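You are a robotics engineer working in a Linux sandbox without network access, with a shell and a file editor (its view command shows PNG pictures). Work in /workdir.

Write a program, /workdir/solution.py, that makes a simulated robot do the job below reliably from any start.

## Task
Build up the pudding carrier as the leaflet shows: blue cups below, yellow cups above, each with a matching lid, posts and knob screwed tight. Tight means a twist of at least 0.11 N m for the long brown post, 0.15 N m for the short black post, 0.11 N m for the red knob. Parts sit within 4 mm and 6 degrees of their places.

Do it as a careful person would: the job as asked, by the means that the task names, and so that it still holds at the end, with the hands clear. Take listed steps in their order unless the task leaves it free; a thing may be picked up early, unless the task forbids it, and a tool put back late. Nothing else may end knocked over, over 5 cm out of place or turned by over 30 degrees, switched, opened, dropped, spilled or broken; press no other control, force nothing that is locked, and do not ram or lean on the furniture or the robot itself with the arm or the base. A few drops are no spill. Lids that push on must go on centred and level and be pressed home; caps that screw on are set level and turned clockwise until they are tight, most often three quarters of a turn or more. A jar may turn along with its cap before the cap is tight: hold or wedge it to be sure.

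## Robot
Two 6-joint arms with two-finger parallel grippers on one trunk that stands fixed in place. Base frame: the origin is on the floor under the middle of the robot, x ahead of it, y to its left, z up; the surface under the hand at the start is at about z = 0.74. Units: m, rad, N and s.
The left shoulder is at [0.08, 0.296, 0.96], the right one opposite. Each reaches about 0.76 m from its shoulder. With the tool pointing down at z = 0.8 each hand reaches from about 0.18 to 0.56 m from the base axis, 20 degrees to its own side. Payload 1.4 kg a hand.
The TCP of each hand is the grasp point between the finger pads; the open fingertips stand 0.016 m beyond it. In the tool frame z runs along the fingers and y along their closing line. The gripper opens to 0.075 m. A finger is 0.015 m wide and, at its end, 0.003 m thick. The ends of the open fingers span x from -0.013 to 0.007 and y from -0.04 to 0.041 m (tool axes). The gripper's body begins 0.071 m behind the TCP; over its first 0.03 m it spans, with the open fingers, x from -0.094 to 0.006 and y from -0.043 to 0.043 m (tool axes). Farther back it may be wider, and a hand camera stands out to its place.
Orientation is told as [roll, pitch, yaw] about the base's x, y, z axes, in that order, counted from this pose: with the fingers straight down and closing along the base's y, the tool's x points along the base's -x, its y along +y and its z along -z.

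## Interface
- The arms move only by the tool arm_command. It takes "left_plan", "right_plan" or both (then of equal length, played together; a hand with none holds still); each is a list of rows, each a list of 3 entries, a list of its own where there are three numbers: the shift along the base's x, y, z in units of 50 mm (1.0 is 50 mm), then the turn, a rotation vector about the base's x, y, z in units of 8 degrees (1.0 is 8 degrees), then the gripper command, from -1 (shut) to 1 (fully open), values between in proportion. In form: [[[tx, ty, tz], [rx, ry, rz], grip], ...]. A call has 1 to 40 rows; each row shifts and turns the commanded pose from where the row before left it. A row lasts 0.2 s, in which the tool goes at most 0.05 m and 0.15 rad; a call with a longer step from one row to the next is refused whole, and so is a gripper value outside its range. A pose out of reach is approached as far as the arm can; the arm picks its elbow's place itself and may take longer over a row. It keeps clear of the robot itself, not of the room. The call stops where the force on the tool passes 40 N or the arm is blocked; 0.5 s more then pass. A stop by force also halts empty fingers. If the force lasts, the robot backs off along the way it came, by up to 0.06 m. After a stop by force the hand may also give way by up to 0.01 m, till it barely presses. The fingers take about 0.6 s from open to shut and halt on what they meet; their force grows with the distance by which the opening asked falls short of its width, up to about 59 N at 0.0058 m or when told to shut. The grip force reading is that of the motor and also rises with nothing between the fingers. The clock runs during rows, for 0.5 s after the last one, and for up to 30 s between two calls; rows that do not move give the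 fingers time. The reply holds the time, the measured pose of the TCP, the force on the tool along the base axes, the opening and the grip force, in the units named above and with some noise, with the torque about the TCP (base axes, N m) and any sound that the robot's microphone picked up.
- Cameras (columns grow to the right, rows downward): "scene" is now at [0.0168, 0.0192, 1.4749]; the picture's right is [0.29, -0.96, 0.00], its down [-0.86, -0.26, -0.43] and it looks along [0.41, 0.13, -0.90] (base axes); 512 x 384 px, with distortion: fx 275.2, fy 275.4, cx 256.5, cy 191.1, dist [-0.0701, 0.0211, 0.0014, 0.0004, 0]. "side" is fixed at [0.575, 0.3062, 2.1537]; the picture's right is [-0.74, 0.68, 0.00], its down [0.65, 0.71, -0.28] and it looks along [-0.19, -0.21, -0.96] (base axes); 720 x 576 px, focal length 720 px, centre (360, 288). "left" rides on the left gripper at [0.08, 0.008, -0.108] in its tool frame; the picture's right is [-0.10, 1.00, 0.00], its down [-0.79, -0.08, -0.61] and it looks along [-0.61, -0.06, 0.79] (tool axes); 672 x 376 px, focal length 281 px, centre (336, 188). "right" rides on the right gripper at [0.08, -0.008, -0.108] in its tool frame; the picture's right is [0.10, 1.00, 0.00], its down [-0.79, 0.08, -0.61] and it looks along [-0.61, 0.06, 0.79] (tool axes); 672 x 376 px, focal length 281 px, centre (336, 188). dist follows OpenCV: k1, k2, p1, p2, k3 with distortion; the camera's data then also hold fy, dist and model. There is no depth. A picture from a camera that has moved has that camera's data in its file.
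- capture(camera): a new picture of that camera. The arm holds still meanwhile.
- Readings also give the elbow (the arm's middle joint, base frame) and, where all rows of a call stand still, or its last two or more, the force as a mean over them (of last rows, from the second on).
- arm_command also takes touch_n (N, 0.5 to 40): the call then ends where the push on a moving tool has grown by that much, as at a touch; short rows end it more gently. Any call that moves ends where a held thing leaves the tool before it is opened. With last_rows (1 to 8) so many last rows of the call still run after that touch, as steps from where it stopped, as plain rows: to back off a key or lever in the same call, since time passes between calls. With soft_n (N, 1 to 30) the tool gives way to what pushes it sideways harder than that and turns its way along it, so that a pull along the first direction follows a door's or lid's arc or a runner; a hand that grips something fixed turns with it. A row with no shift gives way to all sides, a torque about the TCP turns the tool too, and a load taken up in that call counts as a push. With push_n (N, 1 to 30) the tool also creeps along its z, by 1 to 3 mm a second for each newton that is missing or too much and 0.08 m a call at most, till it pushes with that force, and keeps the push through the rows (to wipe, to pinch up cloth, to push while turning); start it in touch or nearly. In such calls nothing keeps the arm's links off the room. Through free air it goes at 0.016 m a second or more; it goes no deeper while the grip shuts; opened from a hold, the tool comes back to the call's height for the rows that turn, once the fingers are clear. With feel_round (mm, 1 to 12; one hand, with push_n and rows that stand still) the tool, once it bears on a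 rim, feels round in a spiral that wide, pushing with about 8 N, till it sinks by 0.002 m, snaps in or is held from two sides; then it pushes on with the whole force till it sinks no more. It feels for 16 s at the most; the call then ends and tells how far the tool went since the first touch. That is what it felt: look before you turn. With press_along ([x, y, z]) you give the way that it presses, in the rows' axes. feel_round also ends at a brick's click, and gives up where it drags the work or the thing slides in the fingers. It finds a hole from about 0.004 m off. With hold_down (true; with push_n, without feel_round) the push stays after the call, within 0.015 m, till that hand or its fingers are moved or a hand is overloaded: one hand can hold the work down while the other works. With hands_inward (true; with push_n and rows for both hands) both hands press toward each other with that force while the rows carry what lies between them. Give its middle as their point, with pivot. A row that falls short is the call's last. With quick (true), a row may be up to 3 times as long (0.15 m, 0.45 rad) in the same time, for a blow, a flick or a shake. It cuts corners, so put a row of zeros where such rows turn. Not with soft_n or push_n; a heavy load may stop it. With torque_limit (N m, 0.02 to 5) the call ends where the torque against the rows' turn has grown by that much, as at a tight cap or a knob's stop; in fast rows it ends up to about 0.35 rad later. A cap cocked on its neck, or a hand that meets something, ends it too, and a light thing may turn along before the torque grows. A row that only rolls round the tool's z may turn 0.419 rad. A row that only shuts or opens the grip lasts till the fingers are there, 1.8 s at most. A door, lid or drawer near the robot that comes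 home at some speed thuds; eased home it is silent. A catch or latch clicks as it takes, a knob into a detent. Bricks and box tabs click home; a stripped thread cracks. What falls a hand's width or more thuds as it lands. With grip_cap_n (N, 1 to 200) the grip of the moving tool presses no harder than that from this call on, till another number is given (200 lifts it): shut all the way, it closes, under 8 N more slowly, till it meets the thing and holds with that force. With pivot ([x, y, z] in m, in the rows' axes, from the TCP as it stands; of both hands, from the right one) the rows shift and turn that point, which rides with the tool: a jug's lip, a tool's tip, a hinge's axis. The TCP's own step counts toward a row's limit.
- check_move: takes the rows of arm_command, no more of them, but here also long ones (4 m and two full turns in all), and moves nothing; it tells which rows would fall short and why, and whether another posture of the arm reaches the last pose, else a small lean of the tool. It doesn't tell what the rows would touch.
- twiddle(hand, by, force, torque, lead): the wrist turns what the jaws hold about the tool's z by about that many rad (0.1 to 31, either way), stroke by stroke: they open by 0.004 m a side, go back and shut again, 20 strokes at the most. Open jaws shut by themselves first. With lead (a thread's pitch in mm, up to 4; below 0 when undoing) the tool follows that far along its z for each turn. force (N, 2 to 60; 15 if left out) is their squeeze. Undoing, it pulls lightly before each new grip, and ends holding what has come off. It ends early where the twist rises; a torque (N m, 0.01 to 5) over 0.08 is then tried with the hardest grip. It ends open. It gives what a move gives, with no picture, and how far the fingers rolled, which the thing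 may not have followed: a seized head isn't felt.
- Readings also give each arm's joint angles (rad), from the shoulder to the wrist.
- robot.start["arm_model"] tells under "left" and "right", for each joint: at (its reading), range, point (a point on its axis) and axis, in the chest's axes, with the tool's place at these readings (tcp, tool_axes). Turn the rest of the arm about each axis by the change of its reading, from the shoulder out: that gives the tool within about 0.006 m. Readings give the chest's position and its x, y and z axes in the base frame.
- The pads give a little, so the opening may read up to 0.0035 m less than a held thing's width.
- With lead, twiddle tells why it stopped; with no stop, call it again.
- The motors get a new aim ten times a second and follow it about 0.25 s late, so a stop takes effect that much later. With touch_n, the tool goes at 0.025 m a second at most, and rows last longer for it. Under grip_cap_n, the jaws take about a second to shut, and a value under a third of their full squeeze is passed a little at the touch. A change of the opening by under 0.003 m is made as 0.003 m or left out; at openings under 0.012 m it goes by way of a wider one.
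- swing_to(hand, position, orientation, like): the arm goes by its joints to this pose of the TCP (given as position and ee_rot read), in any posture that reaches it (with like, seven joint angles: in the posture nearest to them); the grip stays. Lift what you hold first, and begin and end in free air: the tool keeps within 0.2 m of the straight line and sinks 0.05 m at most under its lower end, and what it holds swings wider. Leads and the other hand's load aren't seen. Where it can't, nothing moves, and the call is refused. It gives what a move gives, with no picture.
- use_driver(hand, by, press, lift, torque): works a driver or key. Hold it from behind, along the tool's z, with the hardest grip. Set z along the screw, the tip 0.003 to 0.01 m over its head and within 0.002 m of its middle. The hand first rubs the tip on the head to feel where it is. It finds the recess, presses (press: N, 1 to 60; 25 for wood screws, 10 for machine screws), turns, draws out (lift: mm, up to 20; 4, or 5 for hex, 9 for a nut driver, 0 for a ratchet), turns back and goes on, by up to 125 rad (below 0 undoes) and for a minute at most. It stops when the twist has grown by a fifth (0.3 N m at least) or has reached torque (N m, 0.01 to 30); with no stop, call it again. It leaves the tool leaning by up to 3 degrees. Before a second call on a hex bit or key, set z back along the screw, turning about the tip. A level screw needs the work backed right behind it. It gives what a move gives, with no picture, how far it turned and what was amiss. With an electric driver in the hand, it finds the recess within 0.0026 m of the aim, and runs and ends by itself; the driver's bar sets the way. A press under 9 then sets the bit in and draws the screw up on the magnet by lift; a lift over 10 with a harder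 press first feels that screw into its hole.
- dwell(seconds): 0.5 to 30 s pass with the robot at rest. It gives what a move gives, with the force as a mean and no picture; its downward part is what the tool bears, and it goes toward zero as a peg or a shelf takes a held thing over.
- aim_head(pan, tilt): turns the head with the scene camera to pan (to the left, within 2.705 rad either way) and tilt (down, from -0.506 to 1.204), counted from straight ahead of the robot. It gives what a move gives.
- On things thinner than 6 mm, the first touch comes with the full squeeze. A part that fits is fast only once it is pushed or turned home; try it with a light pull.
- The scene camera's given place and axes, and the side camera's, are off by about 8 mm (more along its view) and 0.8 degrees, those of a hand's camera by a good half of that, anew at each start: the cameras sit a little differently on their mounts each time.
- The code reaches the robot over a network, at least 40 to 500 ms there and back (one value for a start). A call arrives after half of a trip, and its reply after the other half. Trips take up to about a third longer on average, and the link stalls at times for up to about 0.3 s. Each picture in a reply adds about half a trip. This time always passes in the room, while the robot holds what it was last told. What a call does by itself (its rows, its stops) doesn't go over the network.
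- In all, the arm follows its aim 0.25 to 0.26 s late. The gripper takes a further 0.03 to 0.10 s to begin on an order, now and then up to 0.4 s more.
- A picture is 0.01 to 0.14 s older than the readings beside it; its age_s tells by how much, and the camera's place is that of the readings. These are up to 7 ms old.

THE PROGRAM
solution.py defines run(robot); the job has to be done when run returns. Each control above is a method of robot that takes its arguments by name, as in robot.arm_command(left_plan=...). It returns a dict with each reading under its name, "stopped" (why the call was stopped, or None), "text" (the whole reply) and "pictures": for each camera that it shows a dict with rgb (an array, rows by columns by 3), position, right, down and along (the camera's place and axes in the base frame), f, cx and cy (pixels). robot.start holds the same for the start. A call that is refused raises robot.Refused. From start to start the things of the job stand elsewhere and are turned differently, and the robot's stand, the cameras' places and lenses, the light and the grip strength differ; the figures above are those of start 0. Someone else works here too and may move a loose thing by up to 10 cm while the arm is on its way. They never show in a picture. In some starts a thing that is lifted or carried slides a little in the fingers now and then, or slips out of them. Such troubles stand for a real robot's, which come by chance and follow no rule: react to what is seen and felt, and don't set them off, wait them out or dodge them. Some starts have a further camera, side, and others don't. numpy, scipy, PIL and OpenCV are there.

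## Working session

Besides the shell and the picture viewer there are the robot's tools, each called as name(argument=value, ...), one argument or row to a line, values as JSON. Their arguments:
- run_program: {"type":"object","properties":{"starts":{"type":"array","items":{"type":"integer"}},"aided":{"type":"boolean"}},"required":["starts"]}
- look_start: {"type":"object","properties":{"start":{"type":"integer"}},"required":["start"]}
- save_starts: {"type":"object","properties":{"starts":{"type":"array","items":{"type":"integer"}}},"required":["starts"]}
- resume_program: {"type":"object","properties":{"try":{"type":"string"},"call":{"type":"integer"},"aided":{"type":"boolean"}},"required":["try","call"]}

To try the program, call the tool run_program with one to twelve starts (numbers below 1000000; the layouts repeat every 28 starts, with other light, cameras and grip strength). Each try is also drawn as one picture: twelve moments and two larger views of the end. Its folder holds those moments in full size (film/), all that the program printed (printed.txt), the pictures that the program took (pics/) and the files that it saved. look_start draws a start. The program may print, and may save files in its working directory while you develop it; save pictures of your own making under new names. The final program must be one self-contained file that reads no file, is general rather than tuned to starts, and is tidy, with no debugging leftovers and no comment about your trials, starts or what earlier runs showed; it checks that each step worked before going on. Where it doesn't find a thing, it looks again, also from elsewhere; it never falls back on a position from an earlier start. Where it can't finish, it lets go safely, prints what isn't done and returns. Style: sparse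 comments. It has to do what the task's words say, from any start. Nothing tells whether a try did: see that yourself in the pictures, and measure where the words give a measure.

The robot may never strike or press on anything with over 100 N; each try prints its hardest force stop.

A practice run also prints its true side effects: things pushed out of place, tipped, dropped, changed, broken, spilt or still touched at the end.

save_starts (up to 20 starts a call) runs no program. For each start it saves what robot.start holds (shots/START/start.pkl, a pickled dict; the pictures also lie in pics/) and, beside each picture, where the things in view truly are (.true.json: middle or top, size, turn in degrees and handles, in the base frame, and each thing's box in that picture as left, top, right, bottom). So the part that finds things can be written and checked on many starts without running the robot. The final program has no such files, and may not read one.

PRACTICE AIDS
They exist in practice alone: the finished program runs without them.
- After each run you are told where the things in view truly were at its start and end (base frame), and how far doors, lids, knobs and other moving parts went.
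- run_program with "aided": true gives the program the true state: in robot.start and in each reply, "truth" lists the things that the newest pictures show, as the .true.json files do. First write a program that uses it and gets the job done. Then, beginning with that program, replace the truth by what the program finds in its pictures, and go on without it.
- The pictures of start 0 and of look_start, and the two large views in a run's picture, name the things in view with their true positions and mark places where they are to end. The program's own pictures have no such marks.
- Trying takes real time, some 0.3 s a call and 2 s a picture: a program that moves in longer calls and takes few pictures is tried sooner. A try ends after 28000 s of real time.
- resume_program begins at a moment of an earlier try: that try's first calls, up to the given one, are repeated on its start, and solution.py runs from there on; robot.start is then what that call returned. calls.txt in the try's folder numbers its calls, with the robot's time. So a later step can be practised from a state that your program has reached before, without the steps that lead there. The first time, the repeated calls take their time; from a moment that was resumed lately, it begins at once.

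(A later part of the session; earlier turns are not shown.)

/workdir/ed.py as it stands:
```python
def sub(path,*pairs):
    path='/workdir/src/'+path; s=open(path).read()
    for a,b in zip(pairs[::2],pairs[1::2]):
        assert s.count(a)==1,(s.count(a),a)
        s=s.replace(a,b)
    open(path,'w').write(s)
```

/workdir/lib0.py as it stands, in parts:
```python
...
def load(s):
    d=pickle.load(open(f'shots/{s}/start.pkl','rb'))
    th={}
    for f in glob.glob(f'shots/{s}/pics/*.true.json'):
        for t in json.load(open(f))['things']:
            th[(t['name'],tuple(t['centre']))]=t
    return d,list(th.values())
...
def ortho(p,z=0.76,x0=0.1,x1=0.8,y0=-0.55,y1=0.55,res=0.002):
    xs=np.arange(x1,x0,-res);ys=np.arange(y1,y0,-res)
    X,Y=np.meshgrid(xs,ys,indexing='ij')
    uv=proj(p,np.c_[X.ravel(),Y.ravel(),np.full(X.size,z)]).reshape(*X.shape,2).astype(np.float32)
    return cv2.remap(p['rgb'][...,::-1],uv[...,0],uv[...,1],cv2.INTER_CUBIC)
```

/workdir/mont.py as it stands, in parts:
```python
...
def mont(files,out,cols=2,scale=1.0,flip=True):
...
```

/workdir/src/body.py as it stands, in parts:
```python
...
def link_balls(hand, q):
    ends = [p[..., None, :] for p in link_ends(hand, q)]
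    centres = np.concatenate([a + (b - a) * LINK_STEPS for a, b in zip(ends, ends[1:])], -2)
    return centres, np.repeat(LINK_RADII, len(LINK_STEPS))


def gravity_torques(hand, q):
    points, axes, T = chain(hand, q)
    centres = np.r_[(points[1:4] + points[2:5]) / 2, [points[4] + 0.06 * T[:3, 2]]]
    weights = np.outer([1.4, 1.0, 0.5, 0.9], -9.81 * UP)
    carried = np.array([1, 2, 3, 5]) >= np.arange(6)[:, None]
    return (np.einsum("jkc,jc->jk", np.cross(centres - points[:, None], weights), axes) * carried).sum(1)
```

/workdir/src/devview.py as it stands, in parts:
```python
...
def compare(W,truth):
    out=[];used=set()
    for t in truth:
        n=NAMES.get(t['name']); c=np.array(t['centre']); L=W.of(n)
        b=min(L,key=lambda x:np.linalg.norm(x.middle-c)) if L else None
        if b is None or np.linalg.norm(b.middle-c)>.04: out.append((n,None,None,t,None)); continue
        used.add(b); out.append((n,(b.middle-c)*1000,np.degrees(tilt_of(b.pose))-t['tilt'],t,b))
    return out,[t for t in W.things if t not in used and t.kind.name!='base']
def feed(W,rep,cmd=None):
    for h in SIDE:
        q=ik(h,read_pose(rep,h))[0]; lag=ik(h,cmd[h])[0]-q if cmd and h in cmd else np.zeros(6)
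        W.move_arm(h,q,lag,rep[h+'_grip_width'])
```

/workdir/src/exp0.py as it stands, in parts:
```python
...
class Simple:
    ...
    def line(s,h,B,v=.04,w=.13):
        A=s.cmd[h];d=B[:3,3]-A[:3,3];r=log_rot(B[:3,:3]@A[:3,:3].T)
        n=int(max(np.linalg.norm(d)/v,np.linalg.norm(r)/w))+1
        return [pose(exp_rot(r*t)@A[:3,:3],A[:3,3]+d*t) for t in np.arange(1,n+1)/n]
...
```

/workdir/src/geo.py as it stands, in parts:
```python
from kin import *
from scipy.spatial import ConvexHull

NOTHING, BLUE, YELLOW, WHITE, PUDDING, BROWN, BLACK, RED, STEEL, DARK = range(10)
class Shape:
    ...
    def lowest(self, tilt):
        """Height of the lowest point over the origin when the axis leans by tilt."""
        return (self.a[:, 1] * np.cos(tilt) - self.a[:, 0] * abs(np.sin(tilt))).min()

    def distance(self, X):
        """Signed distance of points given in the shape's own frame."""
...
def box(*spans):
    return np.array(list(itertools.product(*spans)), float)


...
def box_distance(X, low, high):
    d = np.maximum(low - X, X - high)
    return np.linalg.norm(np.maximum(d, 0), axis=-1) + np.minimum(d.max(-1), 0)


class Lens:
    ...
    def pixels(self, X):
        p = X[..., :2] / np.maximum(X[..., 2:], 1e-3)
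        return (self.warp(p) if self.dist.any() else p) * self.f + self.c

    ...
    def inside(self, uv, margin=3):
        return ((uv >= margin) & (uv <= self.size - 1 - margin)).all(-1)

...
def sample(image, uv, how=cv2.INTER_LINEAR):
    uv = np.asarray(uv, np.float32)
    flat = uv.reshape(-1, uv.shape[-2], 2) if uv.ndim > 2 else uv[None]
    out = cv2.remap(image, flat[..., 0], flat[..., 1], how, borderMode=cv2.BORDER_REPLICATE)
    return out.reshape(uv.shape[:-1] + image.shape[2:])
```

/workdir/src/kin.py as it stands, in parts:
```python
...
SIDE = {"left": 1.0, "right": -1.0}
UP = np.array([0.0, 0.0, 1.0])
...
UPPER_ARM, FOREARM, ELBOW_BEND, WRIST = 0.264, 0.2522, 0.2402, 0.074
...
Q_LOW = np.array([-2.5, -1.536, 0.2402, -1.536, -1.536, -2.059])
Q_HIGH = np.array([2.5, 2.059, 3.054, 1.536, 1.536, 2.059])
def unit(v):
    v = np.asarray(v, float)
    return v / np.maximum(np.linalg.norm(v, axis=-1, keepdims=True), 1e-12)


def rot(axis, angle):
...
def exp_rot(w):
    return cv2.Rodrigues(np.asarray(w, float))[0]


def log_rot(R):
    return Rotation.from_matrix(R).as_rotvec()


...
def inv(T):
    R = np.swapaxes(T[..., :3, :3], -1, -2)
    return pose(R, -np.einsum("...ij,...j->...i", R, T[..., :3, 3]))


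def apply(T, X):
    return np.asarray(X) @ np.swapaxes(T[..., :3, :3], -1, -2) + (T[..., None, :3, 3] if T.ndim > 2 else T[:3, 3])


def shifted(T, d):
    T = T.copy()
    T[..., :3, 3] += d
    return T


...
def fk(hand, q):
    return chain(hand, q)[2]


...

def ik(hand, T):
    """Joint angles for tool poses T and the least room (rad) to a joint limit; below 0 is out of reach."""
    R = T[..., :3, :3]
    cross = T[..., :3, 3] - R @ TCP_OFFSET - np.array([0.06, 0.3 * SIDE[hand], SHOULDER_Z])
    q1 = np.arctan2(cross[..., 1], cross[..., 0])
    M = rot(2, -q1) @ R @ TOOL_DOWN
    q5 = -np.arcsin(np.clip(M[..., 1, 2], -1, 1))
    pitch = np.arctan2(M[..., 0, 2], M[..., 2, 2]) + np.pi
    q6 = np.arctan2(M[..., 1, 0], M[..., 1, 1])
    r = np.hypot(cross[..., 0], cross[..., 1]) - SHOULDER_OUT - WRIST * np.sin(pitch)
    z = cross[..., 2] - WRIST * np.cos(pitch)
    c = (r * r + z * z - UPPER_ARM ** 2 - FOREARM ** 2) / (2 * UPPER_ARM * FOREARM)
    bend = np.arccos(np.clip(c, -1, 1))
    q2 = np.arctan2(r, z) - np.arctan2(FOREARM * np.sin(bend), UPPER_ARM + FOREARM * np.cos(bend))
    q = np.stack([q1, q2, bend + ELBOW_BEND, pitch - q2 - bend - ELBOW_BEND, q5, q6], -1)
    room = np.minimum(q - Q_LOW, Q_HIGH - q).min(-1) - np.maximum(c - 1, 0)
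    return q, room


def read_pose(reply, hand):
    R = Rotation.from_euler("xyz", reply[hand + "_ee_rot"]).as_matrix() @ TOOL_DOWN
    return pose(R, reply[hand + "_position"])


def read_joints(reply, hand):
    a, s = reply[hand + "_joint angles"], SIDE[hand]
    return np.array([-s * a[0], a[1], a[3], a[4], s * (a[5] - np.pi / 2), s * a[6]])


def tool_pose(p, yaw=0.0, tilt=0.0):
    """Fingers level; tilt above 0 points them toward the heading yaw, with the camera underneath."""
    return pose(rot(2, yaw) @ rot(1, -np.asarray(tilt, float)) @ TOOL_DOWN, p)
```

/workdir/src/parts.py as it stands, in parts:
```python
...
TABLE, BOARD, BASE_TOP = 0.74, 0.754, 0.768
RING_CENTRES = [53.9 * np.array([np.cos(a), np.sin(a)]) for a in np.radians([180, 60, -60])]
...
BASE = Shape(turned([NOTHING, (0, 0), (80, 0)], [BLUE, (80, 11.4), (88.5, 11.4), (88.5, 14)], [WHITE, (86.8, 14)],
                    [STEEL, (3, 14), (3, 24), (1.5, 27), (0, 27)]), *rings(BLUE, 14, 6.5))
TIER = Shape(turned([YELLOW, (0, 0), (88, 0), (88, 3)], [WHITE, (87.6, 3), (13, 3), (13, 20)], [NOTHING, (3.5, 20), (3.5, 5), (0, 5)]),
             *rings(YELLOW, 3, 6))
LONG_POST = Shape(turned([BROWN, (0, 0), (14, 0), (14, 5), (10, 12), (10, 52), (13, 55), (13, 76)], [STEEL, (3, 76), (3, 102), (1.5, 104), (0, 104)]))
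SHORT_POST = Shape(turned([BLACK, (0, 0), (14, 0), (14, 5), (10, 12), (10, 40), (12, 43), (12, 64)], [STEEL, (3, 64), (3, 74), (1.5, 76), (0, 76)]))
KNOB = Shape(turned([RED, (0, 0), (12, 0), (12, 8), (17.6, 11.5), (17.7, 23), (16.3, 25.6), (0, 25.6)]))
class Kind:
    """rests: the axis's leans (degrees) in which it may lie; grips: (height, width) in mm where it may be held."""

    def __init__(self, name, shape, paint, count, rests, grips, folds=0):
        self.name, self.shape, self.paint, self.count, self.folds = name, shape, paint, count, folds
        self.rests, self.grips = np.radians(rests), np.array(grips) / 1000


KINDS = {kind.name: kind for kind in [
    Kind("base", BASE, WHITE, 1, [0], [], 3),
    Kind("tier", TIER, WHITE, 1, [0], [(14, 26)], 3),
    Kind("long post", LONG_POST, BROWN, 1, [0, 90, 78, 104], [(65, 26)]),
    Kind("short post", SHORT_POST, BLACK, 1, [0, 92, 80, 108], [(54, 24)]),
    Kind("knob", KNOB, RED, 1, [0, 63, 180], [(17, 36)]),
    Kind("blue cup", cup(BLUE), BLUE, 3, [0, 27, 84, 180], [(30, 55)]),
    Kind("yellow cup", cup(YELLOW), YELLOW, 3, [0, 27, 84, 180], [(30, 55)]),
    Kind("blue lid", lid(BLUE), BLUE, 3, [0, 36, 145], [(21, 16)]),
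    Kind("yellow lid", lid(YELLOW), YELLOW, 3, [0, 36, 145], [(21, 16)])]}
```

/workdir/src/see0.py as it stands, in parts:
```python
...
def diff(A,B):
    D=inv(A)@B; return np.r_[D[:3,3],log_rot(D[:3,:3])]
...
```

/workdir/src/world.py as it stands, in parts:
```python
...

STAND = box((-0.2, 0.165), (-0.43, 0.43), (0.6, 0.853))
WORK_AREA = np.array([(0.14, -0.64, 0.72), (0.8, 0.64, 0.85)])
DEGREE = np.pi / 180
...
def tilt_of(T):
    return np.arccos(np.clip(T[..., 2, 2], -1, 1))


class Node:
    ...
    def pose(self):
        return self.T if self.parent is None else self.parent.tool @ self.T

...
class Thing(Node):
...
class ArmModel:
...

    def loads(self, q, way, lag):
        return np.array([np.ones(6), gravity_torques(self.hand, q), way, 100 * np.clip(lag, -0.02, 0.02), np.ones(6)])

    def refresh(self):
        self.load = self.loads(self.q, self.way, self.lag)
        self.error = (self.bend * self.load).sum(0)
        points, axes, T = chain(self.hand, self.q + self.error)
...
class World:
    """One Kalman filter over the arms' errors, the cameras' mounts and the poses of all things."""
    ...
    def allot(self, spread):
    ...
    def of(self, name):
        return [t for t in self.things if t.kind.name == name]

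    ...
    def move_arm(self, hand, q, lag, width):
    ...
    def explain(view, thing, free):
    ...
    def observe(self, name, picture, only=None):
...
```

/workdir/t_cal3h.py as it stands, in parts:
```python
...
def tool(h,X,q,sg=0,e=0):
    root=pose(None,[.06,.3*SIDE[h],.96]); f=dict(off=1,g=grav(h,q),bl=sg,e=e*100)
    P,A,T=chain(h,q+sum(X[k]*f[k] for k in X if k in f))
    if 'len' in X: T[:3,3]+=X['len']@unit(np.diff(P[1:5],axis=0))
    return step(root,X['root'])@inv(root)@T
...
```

View /workdir/v/a.png

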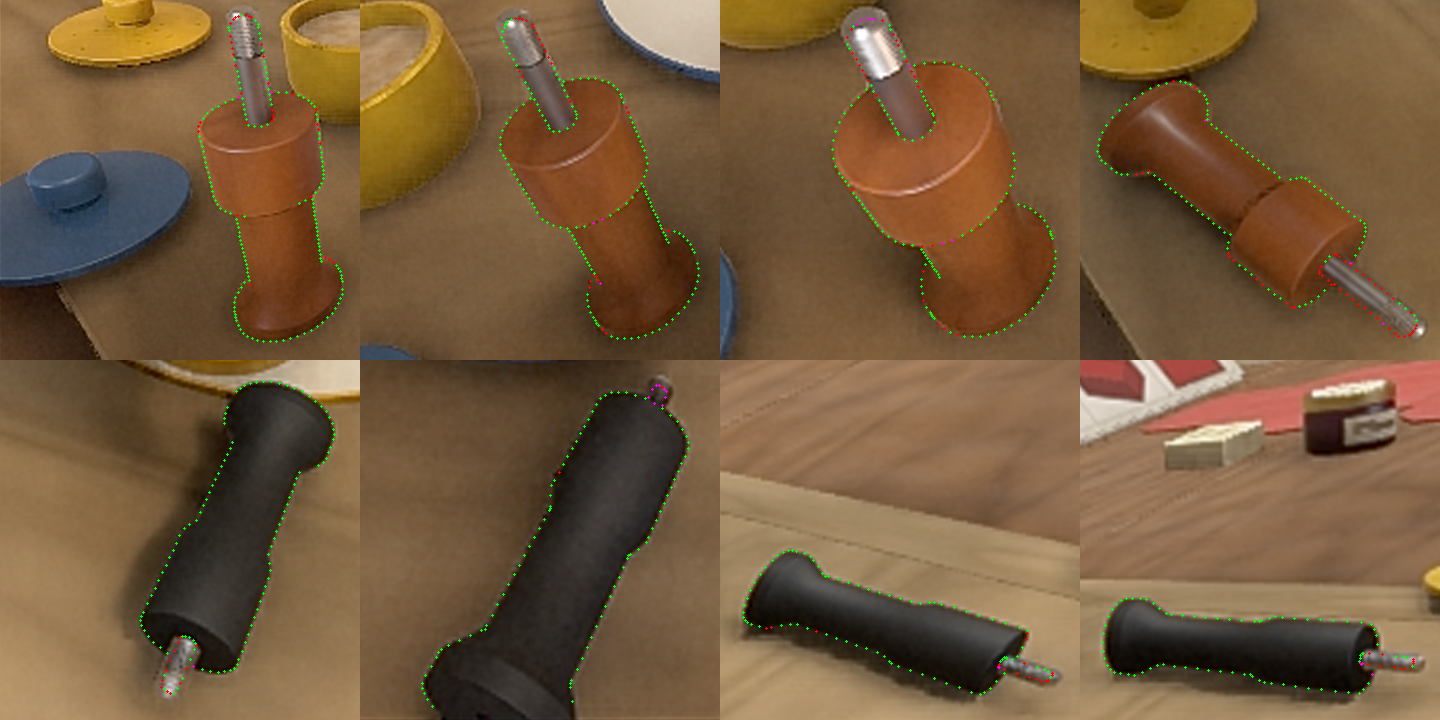

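```bash
cd /workdir && python3 - <<'E'
from ed import sub
sub('parts.py','(10, 12), (10, 52), (13, 55), (13, 76)], [STEEL, (3, 76), (3, 102)','(9, 11.7), (9, 46), (12.4, 50), (12.4, 72)], [STEEL, (3, 72), (3, 102)',
'(10, 12), (10, 40), (12, 43), (12, 64)]','(9, 12), (9, 38), (11, 42), (11, 64)]','[(65, 26)]','[(61, 25)]','[(54, 24)]','[(53, 22)]','(3, 24), (1.5, 27), (0, 27)','(3, 24), (1.5, 26), (0, 26)')
sub('world.py','box((-0.2, 0.165), (-0.43, 0.43), (0.6, 0.853))','box((-0.2, 0.162), (-0.43, 0.43), (0.6, 0.865))')
E
cat > t.py <<'E'
import sys; sys.path.insert(0,'src')
from devview import *; from lib0 import *; from mont import mont
ims=[];B={}
for s in range(28):
    d,truth=load(s); W=World(); feed(W,d)
    for c in ('scene','right','left'): W.observe(c,d['pictures'][c])
    out,extra=compare(W,truth); ok=[o for o in out if o[1] is not None and o[4].sightings]; m=np.median([o[1] for o in ok],0)/1000
    if not W.of('base'): print(s,'no base'); continue
    b=W.of('base')[0].pose; B[s]=b[:3,3]-m; yaw=np.degrees(np.arctan2(b[1,0],b[0,0]))
    print(s,B[s].round(3),round((yaw+60)%120-60,1),end=' | ')
    if s in(0,1,2,3,9,13,14,22,25):
        p=d['pictures']['side']; x,y=B[s][:2]
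        im=ortho(p,.747,x-.27,x+.37,y-.5,y+.5,.002); im=(255*(im/255.)**.7).astype(np.uint8)
        cv2.circle(im,(250,185),2,(0,0,255),-1); cv2.rectangle(im,(250-190,185-80),(250+190,185+80),(0,255,0),1); ims.append(im)
pickle.dump(B,open('v/bases.pkl','wb'))
mont(ims,'v/a.png',3,1.1,False)
E
python3 t.py
```

```text
0 [0.379 0.1   0.754] 0.2 | 1 [0.528 0.047 0.757] -0.9 | 2 [0.527 0.002 0.755] -0.1 | 3 [ 0.527 -0.101  0.755] 0.0 | 4 [ 0.479 -0.05   0.754] 0.6 | 5 [0.527 0.001 0.756] -0.4 | 6 [0.477 0.049 0.754] -0.4 | 7 [0.485 0.054 0.754] 2.4 | 8 [ 0.478 -0.1    0.755] -0.1 | 9 [ 0.478 -0.101  0.756] 0.3 | 10 [0.379 0.    0.754] 0.1 | 11 [ 0.428 -0.     0.754] 0.0 | 12 [ 0.426 -0.102  0.755] -1.0 | 13 [ 0.526 -0.05   0.756] -0.1 | 14 [0.478 0.05  0.755] 0.1 | 15 [0.426 0.048 0.754] -1.6 | 16 [ 0.478 -0.051  0.757] -0.3 | 17 [0.426 0.049 0.754] -0.9 | 18 [0.47  0.052 0.756] -2.0 | 19 [ 0.478 -0.05   0.754] -0.4 | 20 [ 0.478 -0.1    0.755] -0.2 | 21 [0.478 0.052 0.756] 0.3 | 22 [ 0.526 -0.093  0.756] 0.3 | 23 [ 0.426 -0.001  0.754] -0.7 | 24 [0.478 0.049 0.755] -0.9 | 25 [0.38  0.001 0.755] 0.5 | 26 [0.475 0.048 0.755] -1.5 | 27 [0.426 0.001 0.755] -0.5 | 
```

View /workdir/v/a.png

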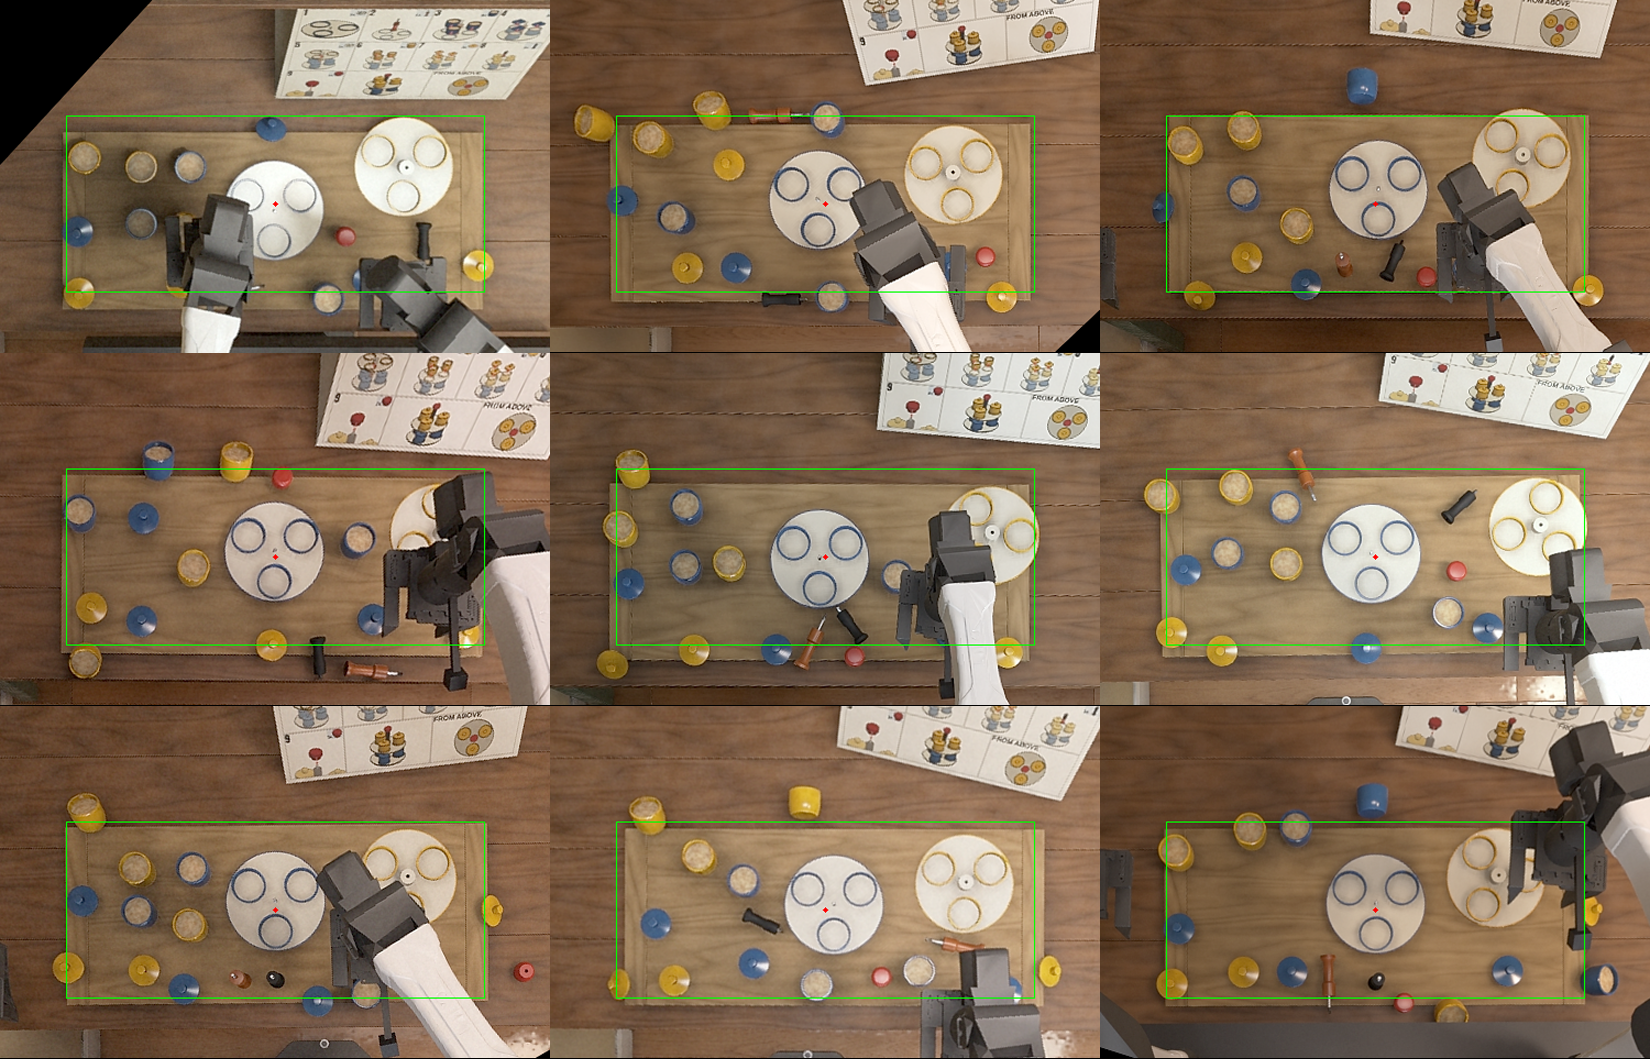

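```bash
cd /workdir
python3 - <<'E'
from ed import sub
sub('kin.py','def ik(hand, T):\n    """Joint angles for tool poses T and the least room (rad) to a joint limit; below 0 is out of reach."""',
'def ik(hand, T, error=0):\n    """Joint readings for tool poses T and the least room (rad) to a joint limit; below 0 is out of reach."""',
'q5, q6], -1)\n','q5, q6], -1) - error\n',
'''def read_joints(reply, hand):
    a, s = reply[hand + "_joint angles"], SIDE[hand]
    return np.array([-s * a[0], a[1], a[3], a[4], s * (a[5] - np.pi / 2), s * a[6]])


''','',
'''def tool_pose(''','''def line(A, B, count):
    turn = log_rot(B[:3, :3] @ A[:3, :3].T)
    return np.array([pose(exp_rot(turn * t) @ A[:3, :3], A[:3, 3] + (B - A)[:3, 3] * t) for t in np.linspace(0, 1, count)])


def swung(T, point, angles):
    """T turned about the upright through a point."""
    return pose(None, point) @ pose(rot(2, angles)) @ shifted(T, -np.asarray(point))


def backed(T, distance):
    return T @ pose(None, (0, 0, -distance))


def tool_pose(''')
sub('world.py','''    def loads(self, q, way, lag):
        return np.array([np.ones(6), gravity_torques(self.hand, q), way, 100 * np.clip(lag, -0.02, 0.02), np.ones(6)])

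    def refresh(self):
        self.load = self.loads(self.q, self.way, self.lag)
''','''    def joints(self, T):
        """The readings at which the tool truly has the poses T, and the room to the joints' limits."""
        return ik(self.hand, inv(self.placement) @ T, self.error)

    def tools(self, q):
        return self.placement @ fk(self.hand, q + self.error)

    def refresh(self):
        self.load = np.array([np.ones(6), gravity_torques(self.hand, self.q), self.way, 100 * np.clip(self.lag, -0.02, 0.02), np.ones(6)])
''')
E
cat > src/move.py <<'E'
from world import *

MAX_OPENING = 0.075
DEADBAND = np.array([3.6, 13.4, 6.9, 5.7, 5.4, 5.3]) / 1000
BRISK, GENTLE, SLOW = (0.04, 0.125), (0.014, 0.06), (0.005, 0.03)


class Setback(Exception):
    """A step went wrong; the job looks again and goes on from what it sees."""


class Drive:
    """Moves one arm. aim is where its motors pull to; friction holds each joint within DEADBAND of that."""

    def __init__(self, robot, world, hand):
        self.robot, self.world, self.hand, self.arm = robot, world, hand, world.arms[hand]
        self.aim, self.doubt, self.grip = ik(hand, read_pose(robot.start, hand))[0], np.full(6, 0.006 ** 2), 1.0
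        self.note(robot.start)

    def note(self, reply):
        self.reply, q = reply, ik(self.hand, read_pose(reply, self.hand))[0]
        self.world.move_arm(self.hand, q, self.aim - q, reply[self.hand + "_grip_width"])

    def send(self, aims, rests=0, may_stop=False, **options):
        """Plays a list of aims as rows; gives why it stopped, if it did."""
        before, first = self.arm.q, self.aim
        aims = np.array([self.aim, *aims] + [[self.aim, *aims][-1]] * rests)
        T = fk(self.hand, aims)
        shifts, turns = np.diff(T[:, :3, 3], axis=0), log_rot(T[1:, :3, :3] @ T[:-1, :3, :3].swapaxes(1, 2))
        rows = []
        for shift, turn in zip(shifts.round(7), turns.round(7)):
            parts = int(max(np.linalg.norm(shift) / 0.049, np.linalg.norm(turn) / 0.147)) + 1
            rows += [[(shift / 0.05 / parts).tolist(), (turn / DEGREE / 8 / parts).tolist(), self.grip]] * parts
        for start in range(0, len(rows), 40):
            reply = self.robot.arm_command(**{self.hand + "_plan": rows[start:start + 40]}, **options)
            stopped = reply["stopped"] or next((key for key in reply if "out of reach" in key), None)
            if stopped:
                break
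        q = ik(self.hand, read_pose(reply, self.hand))[0]
        if stopped or options.keys() & {"push_n", "soft_n"}:
            self.aim, self.doubt = q, np.full(6, 0.02 ** 2)
        else:
            self.aim = aims[-1].copy()
            self.doubt += 0.0007 ** 2 + (0.004 * np.abs(self.aim - first).max()) ** 2
            way = np.sign(self.aim - aims[max(len(aims) - rests - 4, 0)])
            gain = (np.abs(q - before) > 0.004) * (way == np.sign(q - before)) * self.doubt / (self.doubt + 0.0035 ** 2)
            self.aim = np.clip(self.aim + gain * (q + way * DEADBAND - self.aim), q - DEADBAND - 0.02, q + DEADBAND + 0.02)
            self.doubt *= 1 - gain
        self.note(reply)
        if stopped and not may_stop:
            raise Setback(f"the {self.hand} arm stopped: {stopped}")
        return stopped

    def aims(self, path, speed):
        """Aims that take the joints along a path with an easy start and end, ahead of it by their friction."""
        T = fk(self.hand, path)
        steps = np.maximum(np.linalg.norm(np.diff(T[:, :3, 3], axis=0), axis=1) / speed[0],
                           np.linalg.norm(log_rot(T[1:, :3, :3] @ T[:-1, :3, :3].swapaxes(1, 2)), axis=1) / speed[1])
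        done = np.r_[0, np.cumsum(steps + 1e-9)]
        count = int(done[-1] + 1.5) + (done[-1] > 3)
        pace = np.minimum(1, np.minimum(np.arange(1, count + 1) / 2, np.arange(count, 0, -1) / 2.5))
        at = np.r_[0, np.cumsum(pace)] / pace.sum() * done[-1]
        qs = np.stack([np.interp(at, done, path[:, j]) for j in range(6)], 1)
        lead, out = np.clip(self.aim - self.arm.q, -DEADBAND, DEADBAND), []
        for a, b in zip(qs, qs[1:]):
            lead = np.clip(lead + (b - a) / 0.002 * DEADBAND, -DEADBAND, DEADBAND)
            out.append(b + lead)
        return out

    def follow(self, *paths, speed=BRISK, **options):
        aims = [aim for path in paths for aim in self.aims(path, speed)]
        return self.send(aims, **options)

    def straight(self, T):
        q, room = self.arm.joints(line(self.arm.tool, T, 12))
        if room[1:].min() < min(room[0], 0.005):
            raise Setback(f"the {self.hand} arm can't reach that far")
        return q

    def go(self, T, speed=GENTLE, **options):
        return self.follow(self.straight(T), speed=speed, **options)

    def home_in(self, T, point=(0, 0, 0), within=(0.0015, 0.0015, 0.0015), tries=4):
        """Nudges the arm till a point of the tool is where it would be with the tool at T; gives what is left."""
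        last, left = np.zeros(6), None
        for attempt in range(tries + 1):
            here = apply(self.arm.tool, point)
            left, turn = apply(T, point) - here, log_rot(T[:3, :3] @ self.arm.tool[:3, :3].T)
            crooked = np.linalg.norm(turn) > 0.025
            if attempt == tries or np.linalg.norm(left / within) < 1 and not crooked:
                break
            if crooked:
                step = self.arm.joints(T)[0] - self.arm.q
            else:
                J = np.cross(self.arm.axes, here - self.arm.points).T[:, :3] / np.array(within)[:, None]
                step = np.r_[np.linalg.solve(J.T @ J + np.eye(3) * 2000, J.T @ (left / within)), 0, 0, 0]
                step[:3] *= np.linalg.norm(J * step[:3], axis=0) > 0.4
            way, before = np.sign(step), self.arm.q
            aim = np.where(way == 0, self.aim, before + step + way * DEADBAND * 0.9)
            stuck = (way == last) & (way != 0)
            aim = np.where(stuck, way * np.maximum(way * aim, way * self.aim + np.maximum(np.abs(step), 0.002) * 0.8), aim)
            self.send([aim])
            last = way * (way * (self.arm.q - before) < 0.4 * np.abs(step))
        return left

    def open(self, width):
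        self.grip = float(np.clip(2 * width / MAX_OPENING - 1, -1, 1))
        self.send([], 1)

    def close(self, force):
        self.grip = -1.0
        self.send([], 2, grip_cap_n=force)
        return self.arm.width
E
cat > src/plan.py <<'E'
from move import *

TURNS = np.arange(24) * 15 * DEGREE
SLANTS = np.arange(-150, 161, 10) * DEGREE
# Where the middle of the held band lies on the pad (tool x, z), and what such a shallow grip costs.
PAD_SPOTS, PAD_COSTS = np.array([(-2, 0, 1), (-1, 0, 6), (0.5, 0, 10), (2, 0, 12.5)]) / 1000, np.array([0, 0.15, 0.5, 0.9])
STAND_OFF, LIFT, REGRASP_COST = 0.055, 0.035, 4.0
PAPER_CELL, PAPER_CORNER = 0.005, np.array([0.0, -0.8])


def shortage(value, least, plenty):
    """A cost that is 0 from plenty on, 1 at least and endless below."""
    return np.where(value < least, np.inf, np.clip((plenty - value) / (plenty - least), 0, 1) ** 2)


def opening_for(width):
    return min(width + 0.02, MAX_OPENING)


class Grips:
    """All ways to hold a kind of thing: tool poses in its frame, by turn about its axis and by class."""

    def __init__(self, kind):
        poses, widths, costs = [], [], []
        for (height, width), slant in itertools.product(kind.grips, SLANTS):
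            found = 0
            for spot, cost in zip(PAD_SPOTS, PAD_COSTS):
                T = tool_pose((0, 0, height), TURNS, slant) @ pose(None, -spot)
                shut, wide = (kind.shape.distance(apply(P, hand_centres(w))) - HAND_BALLS[:, 3]
                              for P, w in ((T, width + 0.008), (np.r_[T, backed(T, 0.012)], opening_for(width))))
                if min(shut.min(), wide.min()) > 0.0012 and found < 3:
                    found += 1
                    poses.append(T), widths.append(width), costs.append(cost + 0.5 * (slant < -0.05))
        self.poses, self.widths, self.costs = np.array(poses), np.array(widths), np.array(costs)


def hand_centres(width):
    return HAND_BALLS[:, :3] + HAND_BALLS[:, 4:] * np.reshape(width, np.shape(width) + (1, 1)) / 2 * [0, 1, 0]


class Planner:
    def __init__(self, world):
        self.world, self.paper = world, np.ones((2, 2))
        self.grips = {name: Grips(kind) for name, kind in KINDS.items() if len(kind.grips)}
        self.skins = {name: kind.shape.skin(0.007 if kind.folds else 0.005) for name, kind in KINDS.items()}
        self.parked = {hand: ik(hand, tool_pose((0.26, 0.36 * side, 1.01)))[0] for hand, side in SIDE.items()}

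    @property
    def base(self):
        return self.world.of("base")[0].pose[:3, 3] if self.world.of("base") else np.array([0.46, 0, BOARD])

    def board(self):
        return np.array([(-0.181, -0.381, -0.05), (0.141, 0.381, 0)]) + (*self.base[:2], BOARD)

    def map_paper(self, view):
        """Maps the leaflets that stand behind the board, from a picture taken from above."""
        x, y = np.mgrid[0:1.2:PAPER_CELL, PAPER_CORNER[1]:0.8:PAPER_CELL]
        X = apply(inv(view.camera.pose), np.stack([x, y, TABLE + 0 * x], -1))
        white = view.planes[WHITE] * (view.cover > 8)
        for thing in self.world.things:
            self.world.explain(view, thing, seen := np.ones(white.shape, bool))
            white = white * seen
        uv = view.lens.pixels(X)
        paper = (sample(white, uv) > 0.5) & view.lens.inside(uv) & (x > self.board()[1, 0] + 0.015)
        paper = cv2.morphologyEx(cv2.morphologyEx(paper.astype(np.uint8), cv2.MORPH_OPEN, np.ones((3, 3))), cv2.MORPH_CLOSE, np.ones((15, 15)))
        self.paper = cv2.distanceTransform(1 - paper, cv2.DIST_L2, 5) * PAPER_CELL

    def balls(self, hand, q, width):
        arm = self.world.arms[hand]
        T, (links, radii) = arm.tools(q), link_balls(hand, q + arm.error)
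        fingers = hand_centres(width) @ T[..., :3, :3].swapaxes(-1, -2) + T[..., None, :3, 3]
        return np.concatenate([fingers, apply(arm.placement, links)], -2), np.r_[HAND_BALLS[:, 3], radii], T

    def held_by(self, hand):
        return next((t for t in self.world.things if t.parent is self.world.arms[hand]), None)

    def room_distance(self, X, skip=()):
        """The distance from points to the furniture and to the things that aren't in a hand."""
        cell = np.clip((X[..., :2] - PAPER_CORNER) / PAPER_CELL, 0, np.array(self.paper.shape) - 1).astype(int)
        d = np.minimum.reduce([X[..., 2] - TABLE, box_distance(X, *self.board()), self.base[1] + 0.6 - X[..., 1],
                               self.paper[cell[..., 0], cell[..., 1]] - 0.012 + np.maximum(X[..., 2] - 1.1, 0)])
        for thing in self.world.things:
            if thing.parent is None and thing not in skip:
                near = ((X - thing.middle) ** 2).sum(-1) < (thing.shape.reach + 0.07) ** 2
                d[near] = np.minimum(d[near], thing.shape.distance(apply(inv(thing.pose), X[near])))
        return d

    def clearance(self, hand, q, width, skip=(), loaded=False, alone=False):
        """The least gap round an arm at readings q (n, 6); alone takes the other arm as parked."""
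        X, radii, T = self.balls(hand, q, width)
        own = np.arange(len(radii)) < len(HAND_BALLS)
        held = self.held_by(hand) if loaded else None
        if held:
            skin = apply(held.T, self.skins[held.kind.name])
            X, radii, own = np.concatenate([X, apply(T, skin)], 1), np.r_[radii, np.zeros(len(skin))], np.r_[own, np.ones(len(skin), bool)]
        gap = np.minimum(self.room_distance(X, skip), box_distance(X, STAND[0], STAND[-1]) - 0.004) - radii
        column = np.array([0.06, 0.3 * SIDE[hand], 0.95])
        gap[:, own] = np.minimum(gap[:, own], np.linalg.norm(X[:, own] - column, axis=-1) - 0.1 - radii[own])
        other = next(h for h in SIDE if h != hand)
        arm = self.world.arms[other]
        Y, sizes, _ = self.balls(other, self.parked[other] if alone else arm.q, arm.width)
        Y, sizes = Y[sizes > 0.004], sizes[sizes > 0.004] + 0.012
        if self.held_by(other) and not alone:
            skin = apply(self.held_by(other).pose, self.skins[self.held_by(other).kind.name][::3])
            Y, sizes = np.r_[Y, skin], np.r_[sizes, np.full(len(skin), 0.005)]
        near = box_distance(X, Y.min(0), Y.max(0)) < 0.14
        if near.any():
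            gap[near] = np.minimum(gap[near], (cdist(X[near], Y) - sizes).min(1) - np.broadcast_to(radii, near.shape)[near])
        return gap.min(1)

    def ease(self, hand, T):
        """Readings for tool poses and the cost of their nearness to the arm's limits."""
        q, room = self.world.arms[hand].joints(T)
        return q, 1.5 * shortage(room, 0.03, 0.25) + 2 * shortage(q[..., 2] - ELBOW_BEND, 0.12, 0.6)

    def lifted(self, hand, T, height=LIFT):
        """Poses above T; at the end of the arm's reach also nearer to its shoulder."""
        out = (T[..., :3, 3] - self.world.arms[hand].shoulder[:3, 3]) * (1, 1, 0)
        far = np.clip((np.linalg.norm(out, axis=-1, keepdims=True) - 0.64) / 0.04, 0, 1)
        return shifted(T, height * (UP - 0.5 * far * unit(out)))

    def grip_costs(self, hand, thing, T):
        """The cost of each class and turn of grip on a thing at the pose T, for taking it or leaving it there."""
        grips = self.grips[thing.kind.name]
        tools = T @ grips.poses
        stages = [tools, backed(tools, STAND_OFF), self.lifted(hand, tools), backed(tools, 0.02)]
        qs, eases = zip(*(self.ease(hand, stage) for stage in stages))
        cost = eases[0] + 0.3 * (eases[1] + eases[2]) + 0 * np.nan_to_num(eases[3], posinf=0) + 0.6 * (1 + tools[..., 2, 2])
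        widths = np.broadcast_to(np.minimum(grips.widths + 0.02, MAX_OPENING)[:, None], cost.shape)
        for q, least, plenty in ((qs[0], 0.0012, 0.006), (qs[3], 0.003, 0.012), (qs[1], 0.006, 0.02), (qs[2], 0.003, 0.015)):
            ok = np.isfinite(cost)
            if ok.any():
                cost[ok] += shortage(self.clearance(hand, q[ok], widths[ok], [thing], alone=True), least, plenty)
        return cost

    def best_by_class(self, kind, cost):
        """What leaving a thing costs for each grip, given that it may be turned as far as its symmetry allows."""
        folds = kind.folds or len(TURNS)
        return np.tile(cost.reshape(len(cost), folds, -1).min(1), folds)

    def spots(self, thing):
        """Free places on the board to put a thing down for a new grip."""
        low, high = self.board()
        X = np.mgrid[max(low[0] + 0.04, 0.27):high[0] - 0.04:0.01, low[1] + 0.05:high[1] - 0.05:0.01].reshape(2, -1).T
        others = [t for t in self.world.things if t is not thing and t.parent is None]
        free = np.min([cdist(X, apply(t.pose, self.skins[t.kind.name][::5])[:, :2]).min(1) for t in others], 0)
        value, out = np.minimum(free, 0.085) - 0.12 * np.maximum(X[:, 0] - 0.4, 0), []
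        for y in (0.22, 0, -0.22):
            best = (value - 0.12 * np.abs(X[:, 1] - y)).argmax()
            if free[best] > thing.shape.radius + 0.012 and not any(np.linalg.norm(X[best] - p) < 0.05 for p in out):
                out.append(X[best])
        return out

    def resting_poses(self, thing):
        shape, out = thing.shape, []
        for spot, lean in itertools.product(self.spots(thing), thing.kind.leans):
            for yaw in np.arange(8 if lean else 1) * np.pi / 4:
                R = rot(2, yaw) @ rot(1, lean)
                T = pose(R, np.r_[spot - (R @ shape.middle)[:2], BOARD - shape.lowest(lean)])
                if self.room_distance(shifted_points(apply(T, self.skins[thing.kind.name]), 0.008), [thing]).min() > 0.007:
                    out.append(T)
        return out

    def route(self, thing, goal):
        """The first leg of the cheapest way to bring a thing to its goal: (cost, hand, class, turn, pose to leave it in)."""
        grips = self.grips[thing.kind.name]
        poses = [thing.pose, goal]
        tables = [{hand: self.grip_costs(hand, thing, T) for hand in SIDE} for T in poses]

        def leg(i, j):
            best = (np.inf,)
            for hand in SIDE:
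                cost = tables[i][hand] + self.best_by_class(thing.kind, tables[j][hand]) + grips.costs[:, None]
                best = min(best, (cost.min(), hand, *np.unravel_index(cost.argmin(), cost.shape), j))
            return best

        best = leg(0, 1)
        if best[0] > REGRASP_COST + 2:
            poses += self.resting_poses(thing)
            tables += [{hand: self.grip_costs(hand, thing, T) for hand in SIDE} for T in poses[2:]]
            stops = range(2, len(poses))
            toll = {i: REGRASP_COST + (tilt_of(poses[i]) > 0.1) for i in stops}
            rest = {i: leg(i, 1)[0] + toll[i] for i in stops}
            for _ in range(2):
                rest = {i: min([rest[i]] + [leg(i, j)[0] + toll[i] + rest[j] for j in stops if np.isfinite(rest[j])]) for i in stops}
            for i in stops:
                first = leg(0, i)
                best = min(best, (first[0] + rest[i], *first[1:]))
        return (*best[:4], poses[best[4]]) if np.isfinite(best[0]) else None

    def leaving(self, hand, thing, goal, hover, bonus=None):
        """The best turn of a held thing's goal pose, for setting it down from hover above and drawing back."""
        arm = self.world.arms[hand]
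        count = thing.kind.folds or 72
        goals = goal @ pose(rot(2, np.arange(count) * 2 * np.pi / count))
        tools = goals @ inv(thing.T)
        cost = np.zeros(count)
        for T, least, plenty in ((tools, 0.0005, 0.008), (shifted(tools, hover * UP), 0.003, 0.015), (backed(tools, 0.04), 0.003, 0.015)):
            q, ease = self.ease(hand, T)
            cost += ease / 2 + shortage(self.clearance(hand, q, opening_for(arm.width), [thing], alone=True), least, plenty)
        cost += 0.3 * np.abs(q[:, 4:]).sum(1) - (0 if bonus is None else bonus(tools))
        return goals[cost.argmin()] if np.isfinite(cost.min()) else None

    def passable(self, hand, path, width, skip=()):
        """Whether a path keeps 2 cm from everything, or at least gains on the gaps at its ends."""
        T = fk(hand, path)
        gone = np.r_[0, np.cumsum(np.linalg.norm(np.diff(T[:, :3, 3], axis=0), axis=1) + 0.1 * np.abs(np.diff(path, axis=0)).max(1))]
        gap = self.clearance(hand, path, width, skip, loaded=True)
        needed = np.minimum(0.02, np.minimum(gap[0] + 0.15 * gone, gap[-1] + 0.15 * (gone[-1] - gone)) - 0.002)
        return (gap >= needed).all()

    def joined(self, hand, a, b, level):
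        """Readings from a to b, along the tool's straight line if level asks for it and the arm can."""
        arm = self.world.arms[hand]
        A, B = arm.tools(a), arm.tools(b)
        count = int(np.linalg.norm((B - A)[:3, 3]) / 0.012 + np.abs(b - a).max() / 0.08) + 2
        if level:
            q, room = arm.joints(line(A, B, count))
            if room.min() > min(room[0], room[-1], 0.04) - 0.01 and np.abs(np.diff(q, axis=0)).max() < 0.2:
                return q
        return np.linspace(a, b, count)

    def raised(self, hand, q, height):
        """Readings that have the hand that much higher, drawn in toward the shoulder as far as it has to be."""
        arm = self.world.arms[hand]
        T = arm.tools(q)
        inward = unit((arm.shoulder[:3, 3] - T[:3, 3]) * (1, 1, 0))
        options, room = arm.joints(np.array([shifted(T, height * (UP + k * inward)) for k in (0, 0.3, 0.7, 1.2)]))
        ok = np.flatnonzero((room > 0.03) & (options[:, 2] > ELBOW_BEND + 0.15))
        return options[ok[0]] if len(ok) else q - (0, height / 0.45, 0, 0, 0, 0)

    def transit(self, hand, goal, width):
        """Paths, to be played one after the other, that bring the arm to the readings goal; or None."""
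        arm = self.world.arms[hand]
        start, heights = arm.q, (arm.tool[2, 3], arm.tools(goal)[2, 3])
        ways = [[]]
        for level in max(heights) + np.array([0.0, 0.03, 0.06, 0.1, 0.15, 0.2]):
            ways.append([self.raised(hand, q, level - z) for q, z in zip((start, goal), heights) if level - z > 0.005])
        back = arm.joints(backed(arm.tool, 0.05))
        spare = np.random.default_rng(self.world.clock).normal(0, 0.3, (30, 6)) + (start + goal + self.parked[hand]) / 3
        for first in ([], [back[0]] if back[1] > 0.02 else []):
            ways += [first + [self.raised(hand, (first or [start])[0], 0.06), via, self.raised(hand, goal, 0.08)]
                     for via in np.clip([self.parked[hand], *spare], Q_LOW + 0.3, Q_HIGH - 0.1)]
        for vias in ways:
            stops = [start, *vias, goal]
            paths = [self.joined(hand, a, b, True) for a, b in zip(stops, stops[1:])]
            if self.passable(hand, np.concatenate(paths), width):
                return paths
        return None

    def viewpoints(self, hand, point, distances, dislike=None, skip=()):
        """Readings from which the hand's camera has a clear view of a point, best first; dislike rates the lines of sight."""
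        arm = self.world.arms[hand]
        yaw, tilt, far = box(TURNS, np.arange(-20, 75, 10) * DEGREE, distances).T
        T = tool_pose((0, 0, 0), yaw, tilt)
        sight = T[:, :3, :3] @ (-np.sin(0.37), 0, np.cos(0.37))
        T = shifted(T, point - sight * far[:, None] - T[:, :3, :3] @ arm.camera.T[:3, 3])
        q, cost = self.ease(hand, T)
        cost = cost + 0.3 * np.abs(q - arm.q).sum(1) + 4 * far + (0 if dislike is None else dislike(sight))
        order = [i for i in np.argsort(cost)[:250] if np.isfinite(cost[i])]
        if not order:
            return []
        q, cost, sight, far = q[order], cost[order], sight[order], far[order]
        cost += shortage(self.clearance(hand, q, MAX_OPENING, loaded=True), 0.015, 0.035)
        rays = point - sight[:, None] * (0.02 + np.linspace(0, 1, 14) * (far[:, None] - 0.02))[..., None]
        other = next(h for h in SIDE if h != hand)
        Y, sizes, _ = self.balls(other, self.world.arms[other].q, self.world.arms[other].width)
        hidden = np.minimum((cdist(rays.reshape(-1, 3), Y) - sizes).min(1).reshape(rays.shape[:2]), self.room_distance(rays, skip))
        cost += 2 * shortage(np.minimum(hidden, box_distance(rays, STAND[0], STAND[-1])).min(1), 0.001, 0.012)
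        return [q[i] for i in np.argsort(cost) if np.isfinite(cost[i])]


def shifted_points(X, height):
    return X + height * UP
E
sed -i 's/^from scipy.spatial import ConvexHull$/from scipy.spatial import ConvexHull\nfrom scipy.spatial.distance import cdist/' src/geo.py
python3 - <<'E'
from ed import sub
sub('parts.py','''    """rests: the axis's leans (degrees) in which it may lie; grips: (height, width) in mm where it may be held."""

    def __init__(self, name, shape, paint, count, rests, grips, folds=0):
        self.name, self.shape, self.paint, self.count, self.folds = name, shape, paint, count, folds
        self.rests, self.grips = np.radians(rests), np.array(grips) / 1000
''','''    """leans: how its axis may lean (degrees) on a flat top; perches: how else it may be found, as across an edge;
    grips: (height, width) in mm where it may be held; force: how hard; folds: its symmetry, 0 if it is round."""

    def __init__(self, name, shape, paint, count, leans, perches, grips, force, folds=0):
        self.name, self.shape, self.paint, self.count, self.force, self.folds = name, shape, paint, count, force, folds
        self.leans, self.rests, self.grips = np.radians(leans), np.radians(leans + perches), np.array(grips) / 1000
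''',
'[0], [], 3)','[0], [], [], 0, 3)','[0], [(14, 26)], 3)','[0], [], [(14, 26)], 35, 3)',
'[0, 90, 78, 104], [(61, 25)])','[0, 91], [78, 104], [(61, 25)], 25)','[0, 92, 80, 108], [(53, 22)])','[0, 93], [80, 108], [(53, 22)], 25)',
'[0, 63, 180], [(17, 36)])','[0, 63], [180], [(17, 35.5)], 20)',
'BLUE, 3, [0, 27, 84, 180], [(30, 55)])','BLUE, 3, [0, 88], [27, 180], [(29, 55)], 20)','YELLOW, 3, [0, 27, 84, 180], [(30, 55)])','YELLOW, 3, [0, 88], [27, 180], [(29, 55)], 20)',
'BLUE, 3, [0, 36, 145], [(21, 16)])','BLUE, 3, [0], [36, 145], [(21, 16)], 15)','YELLOW, 3, [0, 36, 145], [(21, 16)])','YELLOW, 3, [0], [36, 145], [(21, 16)], 15)')
E
cat > t_p1.py <<'E'
import sys; sys.path.insert(0,'src')
from plan import *; from devview import *; from lib0 import load
import time
np.set_printoptions(precision=2,suppress=True,linewidth=200)
B=pickle.load(open('v/bases.pkl','rb'))
def build(s):
    d,truth=load(s); W=World(); feed(W,d)
    for c in ('scene','right','left'): W.observe(c,d['pictures'][c])
    seen=list(W.things); out,_=compare(W,truth); b=np.round(B[s][:2]/.05-[.6,0])*.05+[.03,0]
    W=World(); feed(W,d)
    def add(n,T): t=Thing(KINDS[n],T,W.allot(np.eye(6)*1e-8)); W.things.append(t); return t
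    add('base',pose(None,(*b,BOARD)))
    for n,_,_,t,est in out:
        k=KINDS[n]; c=np.array(t['centre']); tl=np.radians(t['tilt']); r=c[:2]-b+[.02,0]
        if t['tilt']<3 or t['tilt']>177: az=0
        elif 'post' in n or n=='knob' or t['tilt']>60: az=np.radians(t['yaw'])
        else:
            e=np.abs(r)-[.16,.38]; az=(np.pi*(r[0]<0) if e[0]>e[1] else np.sign(r[1])*np.pi/2)
        if est is not None and 'post' in n and 60<t['tilt']<120 and est.pose[:2,2]@[np.cos(az),np.sin(az)]<-.5: pass
        R=rot(2,az)@rot(1,tl)
        if n=='tier': R=rot(2,np.radians(t['yaw']+90))
        add(n,pose(R,c-R@k.shape.middle))
    return W,b
if __name__=='__main__':
  for s in map(int,sys.argv[1:]):
    W,b=build(s); t0=time.time(); P=Planner(W); res=[]
    rings=[pose(None,(*(b+c/1000),0)) for c in RING_CENTRES]; tz=BASE_TOP+.072
    steps=[('long post',pose(None,(*b,BASE_TOP)))]+[('blue cup',shifted(r,BASE_TOP*UP)) for r in rings[::-1]]+[('blue lid',shifted(r,(BASE_TOP+.036)*UP)) for r in rings[::-1]]+[('tier',pose(None,(*b,tz)))]
    steps+=[('yellow cup',shifted(r,(tz+.003)*UP)) for r in rings[::-1]]+[('yellow lid',shifted(r,(tz+.039)*UP)) for r in rings[::-1]]+[('short post',pose(None,(*b,tz+.02))),('knob',pose(None,(*b,tz+.084)))]
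    for n,g in steps:
        c=[(P.route(t,g),t) for t in W.of(n) if not t.placed]; ok=[x for x in c if x[0]]
        if not ok: res.append(f'{n}:NONE'); t=c[0][1]
        else:
            r,t=min(ok,key=lambda x:x[0][0]); G=P.grips[n]; ph=np.degrees(np.arctan2(-G.poses[r[2],0,2,0],-G.poses[r[2],0,2,2]))
            if r[0]>3.5: res.append(f'{n}:{r[0]:.1f}{r[1][0]}{ph:.0f}'+('' if r[4] is g else f'via{np.degrees(tilt_of(r[4])):.0f}'))
        t.T=g; t.placed=True
    print(s,b,'%.0fs'%(time.time()-t0),' '.join(res),flush=True)
E
python3 t_p1.py 0 1 2 & python3 t_p1.py 10 14 22 25; wait
```

```text
0 [0.38 0.1 ] 11s long post:6.4l90via91 tier:NONE
10 [0.38 0.  ] 18s long post:6.5r90via91 yellow lid:NONE short post:9.3r-100via93 knob:NONE
1 [0.53 0.05] 14s long post:NONE tier:NONE short post:7.0l110via93
14 [0.48 0.05] 13s tier:NONE knob:NONE
2 [0.53 0.  ] 20s blue cup:NONE tier:NONE short post:7.8l150via93
22 [ 0.53 -0.1 ] 20s long post:6.5r90via91 tier:NONE yellow cup:NONE short post:7.5r-110via93
25 [0.38 0.  ] 16s blue cup:5.5l-40via0
```

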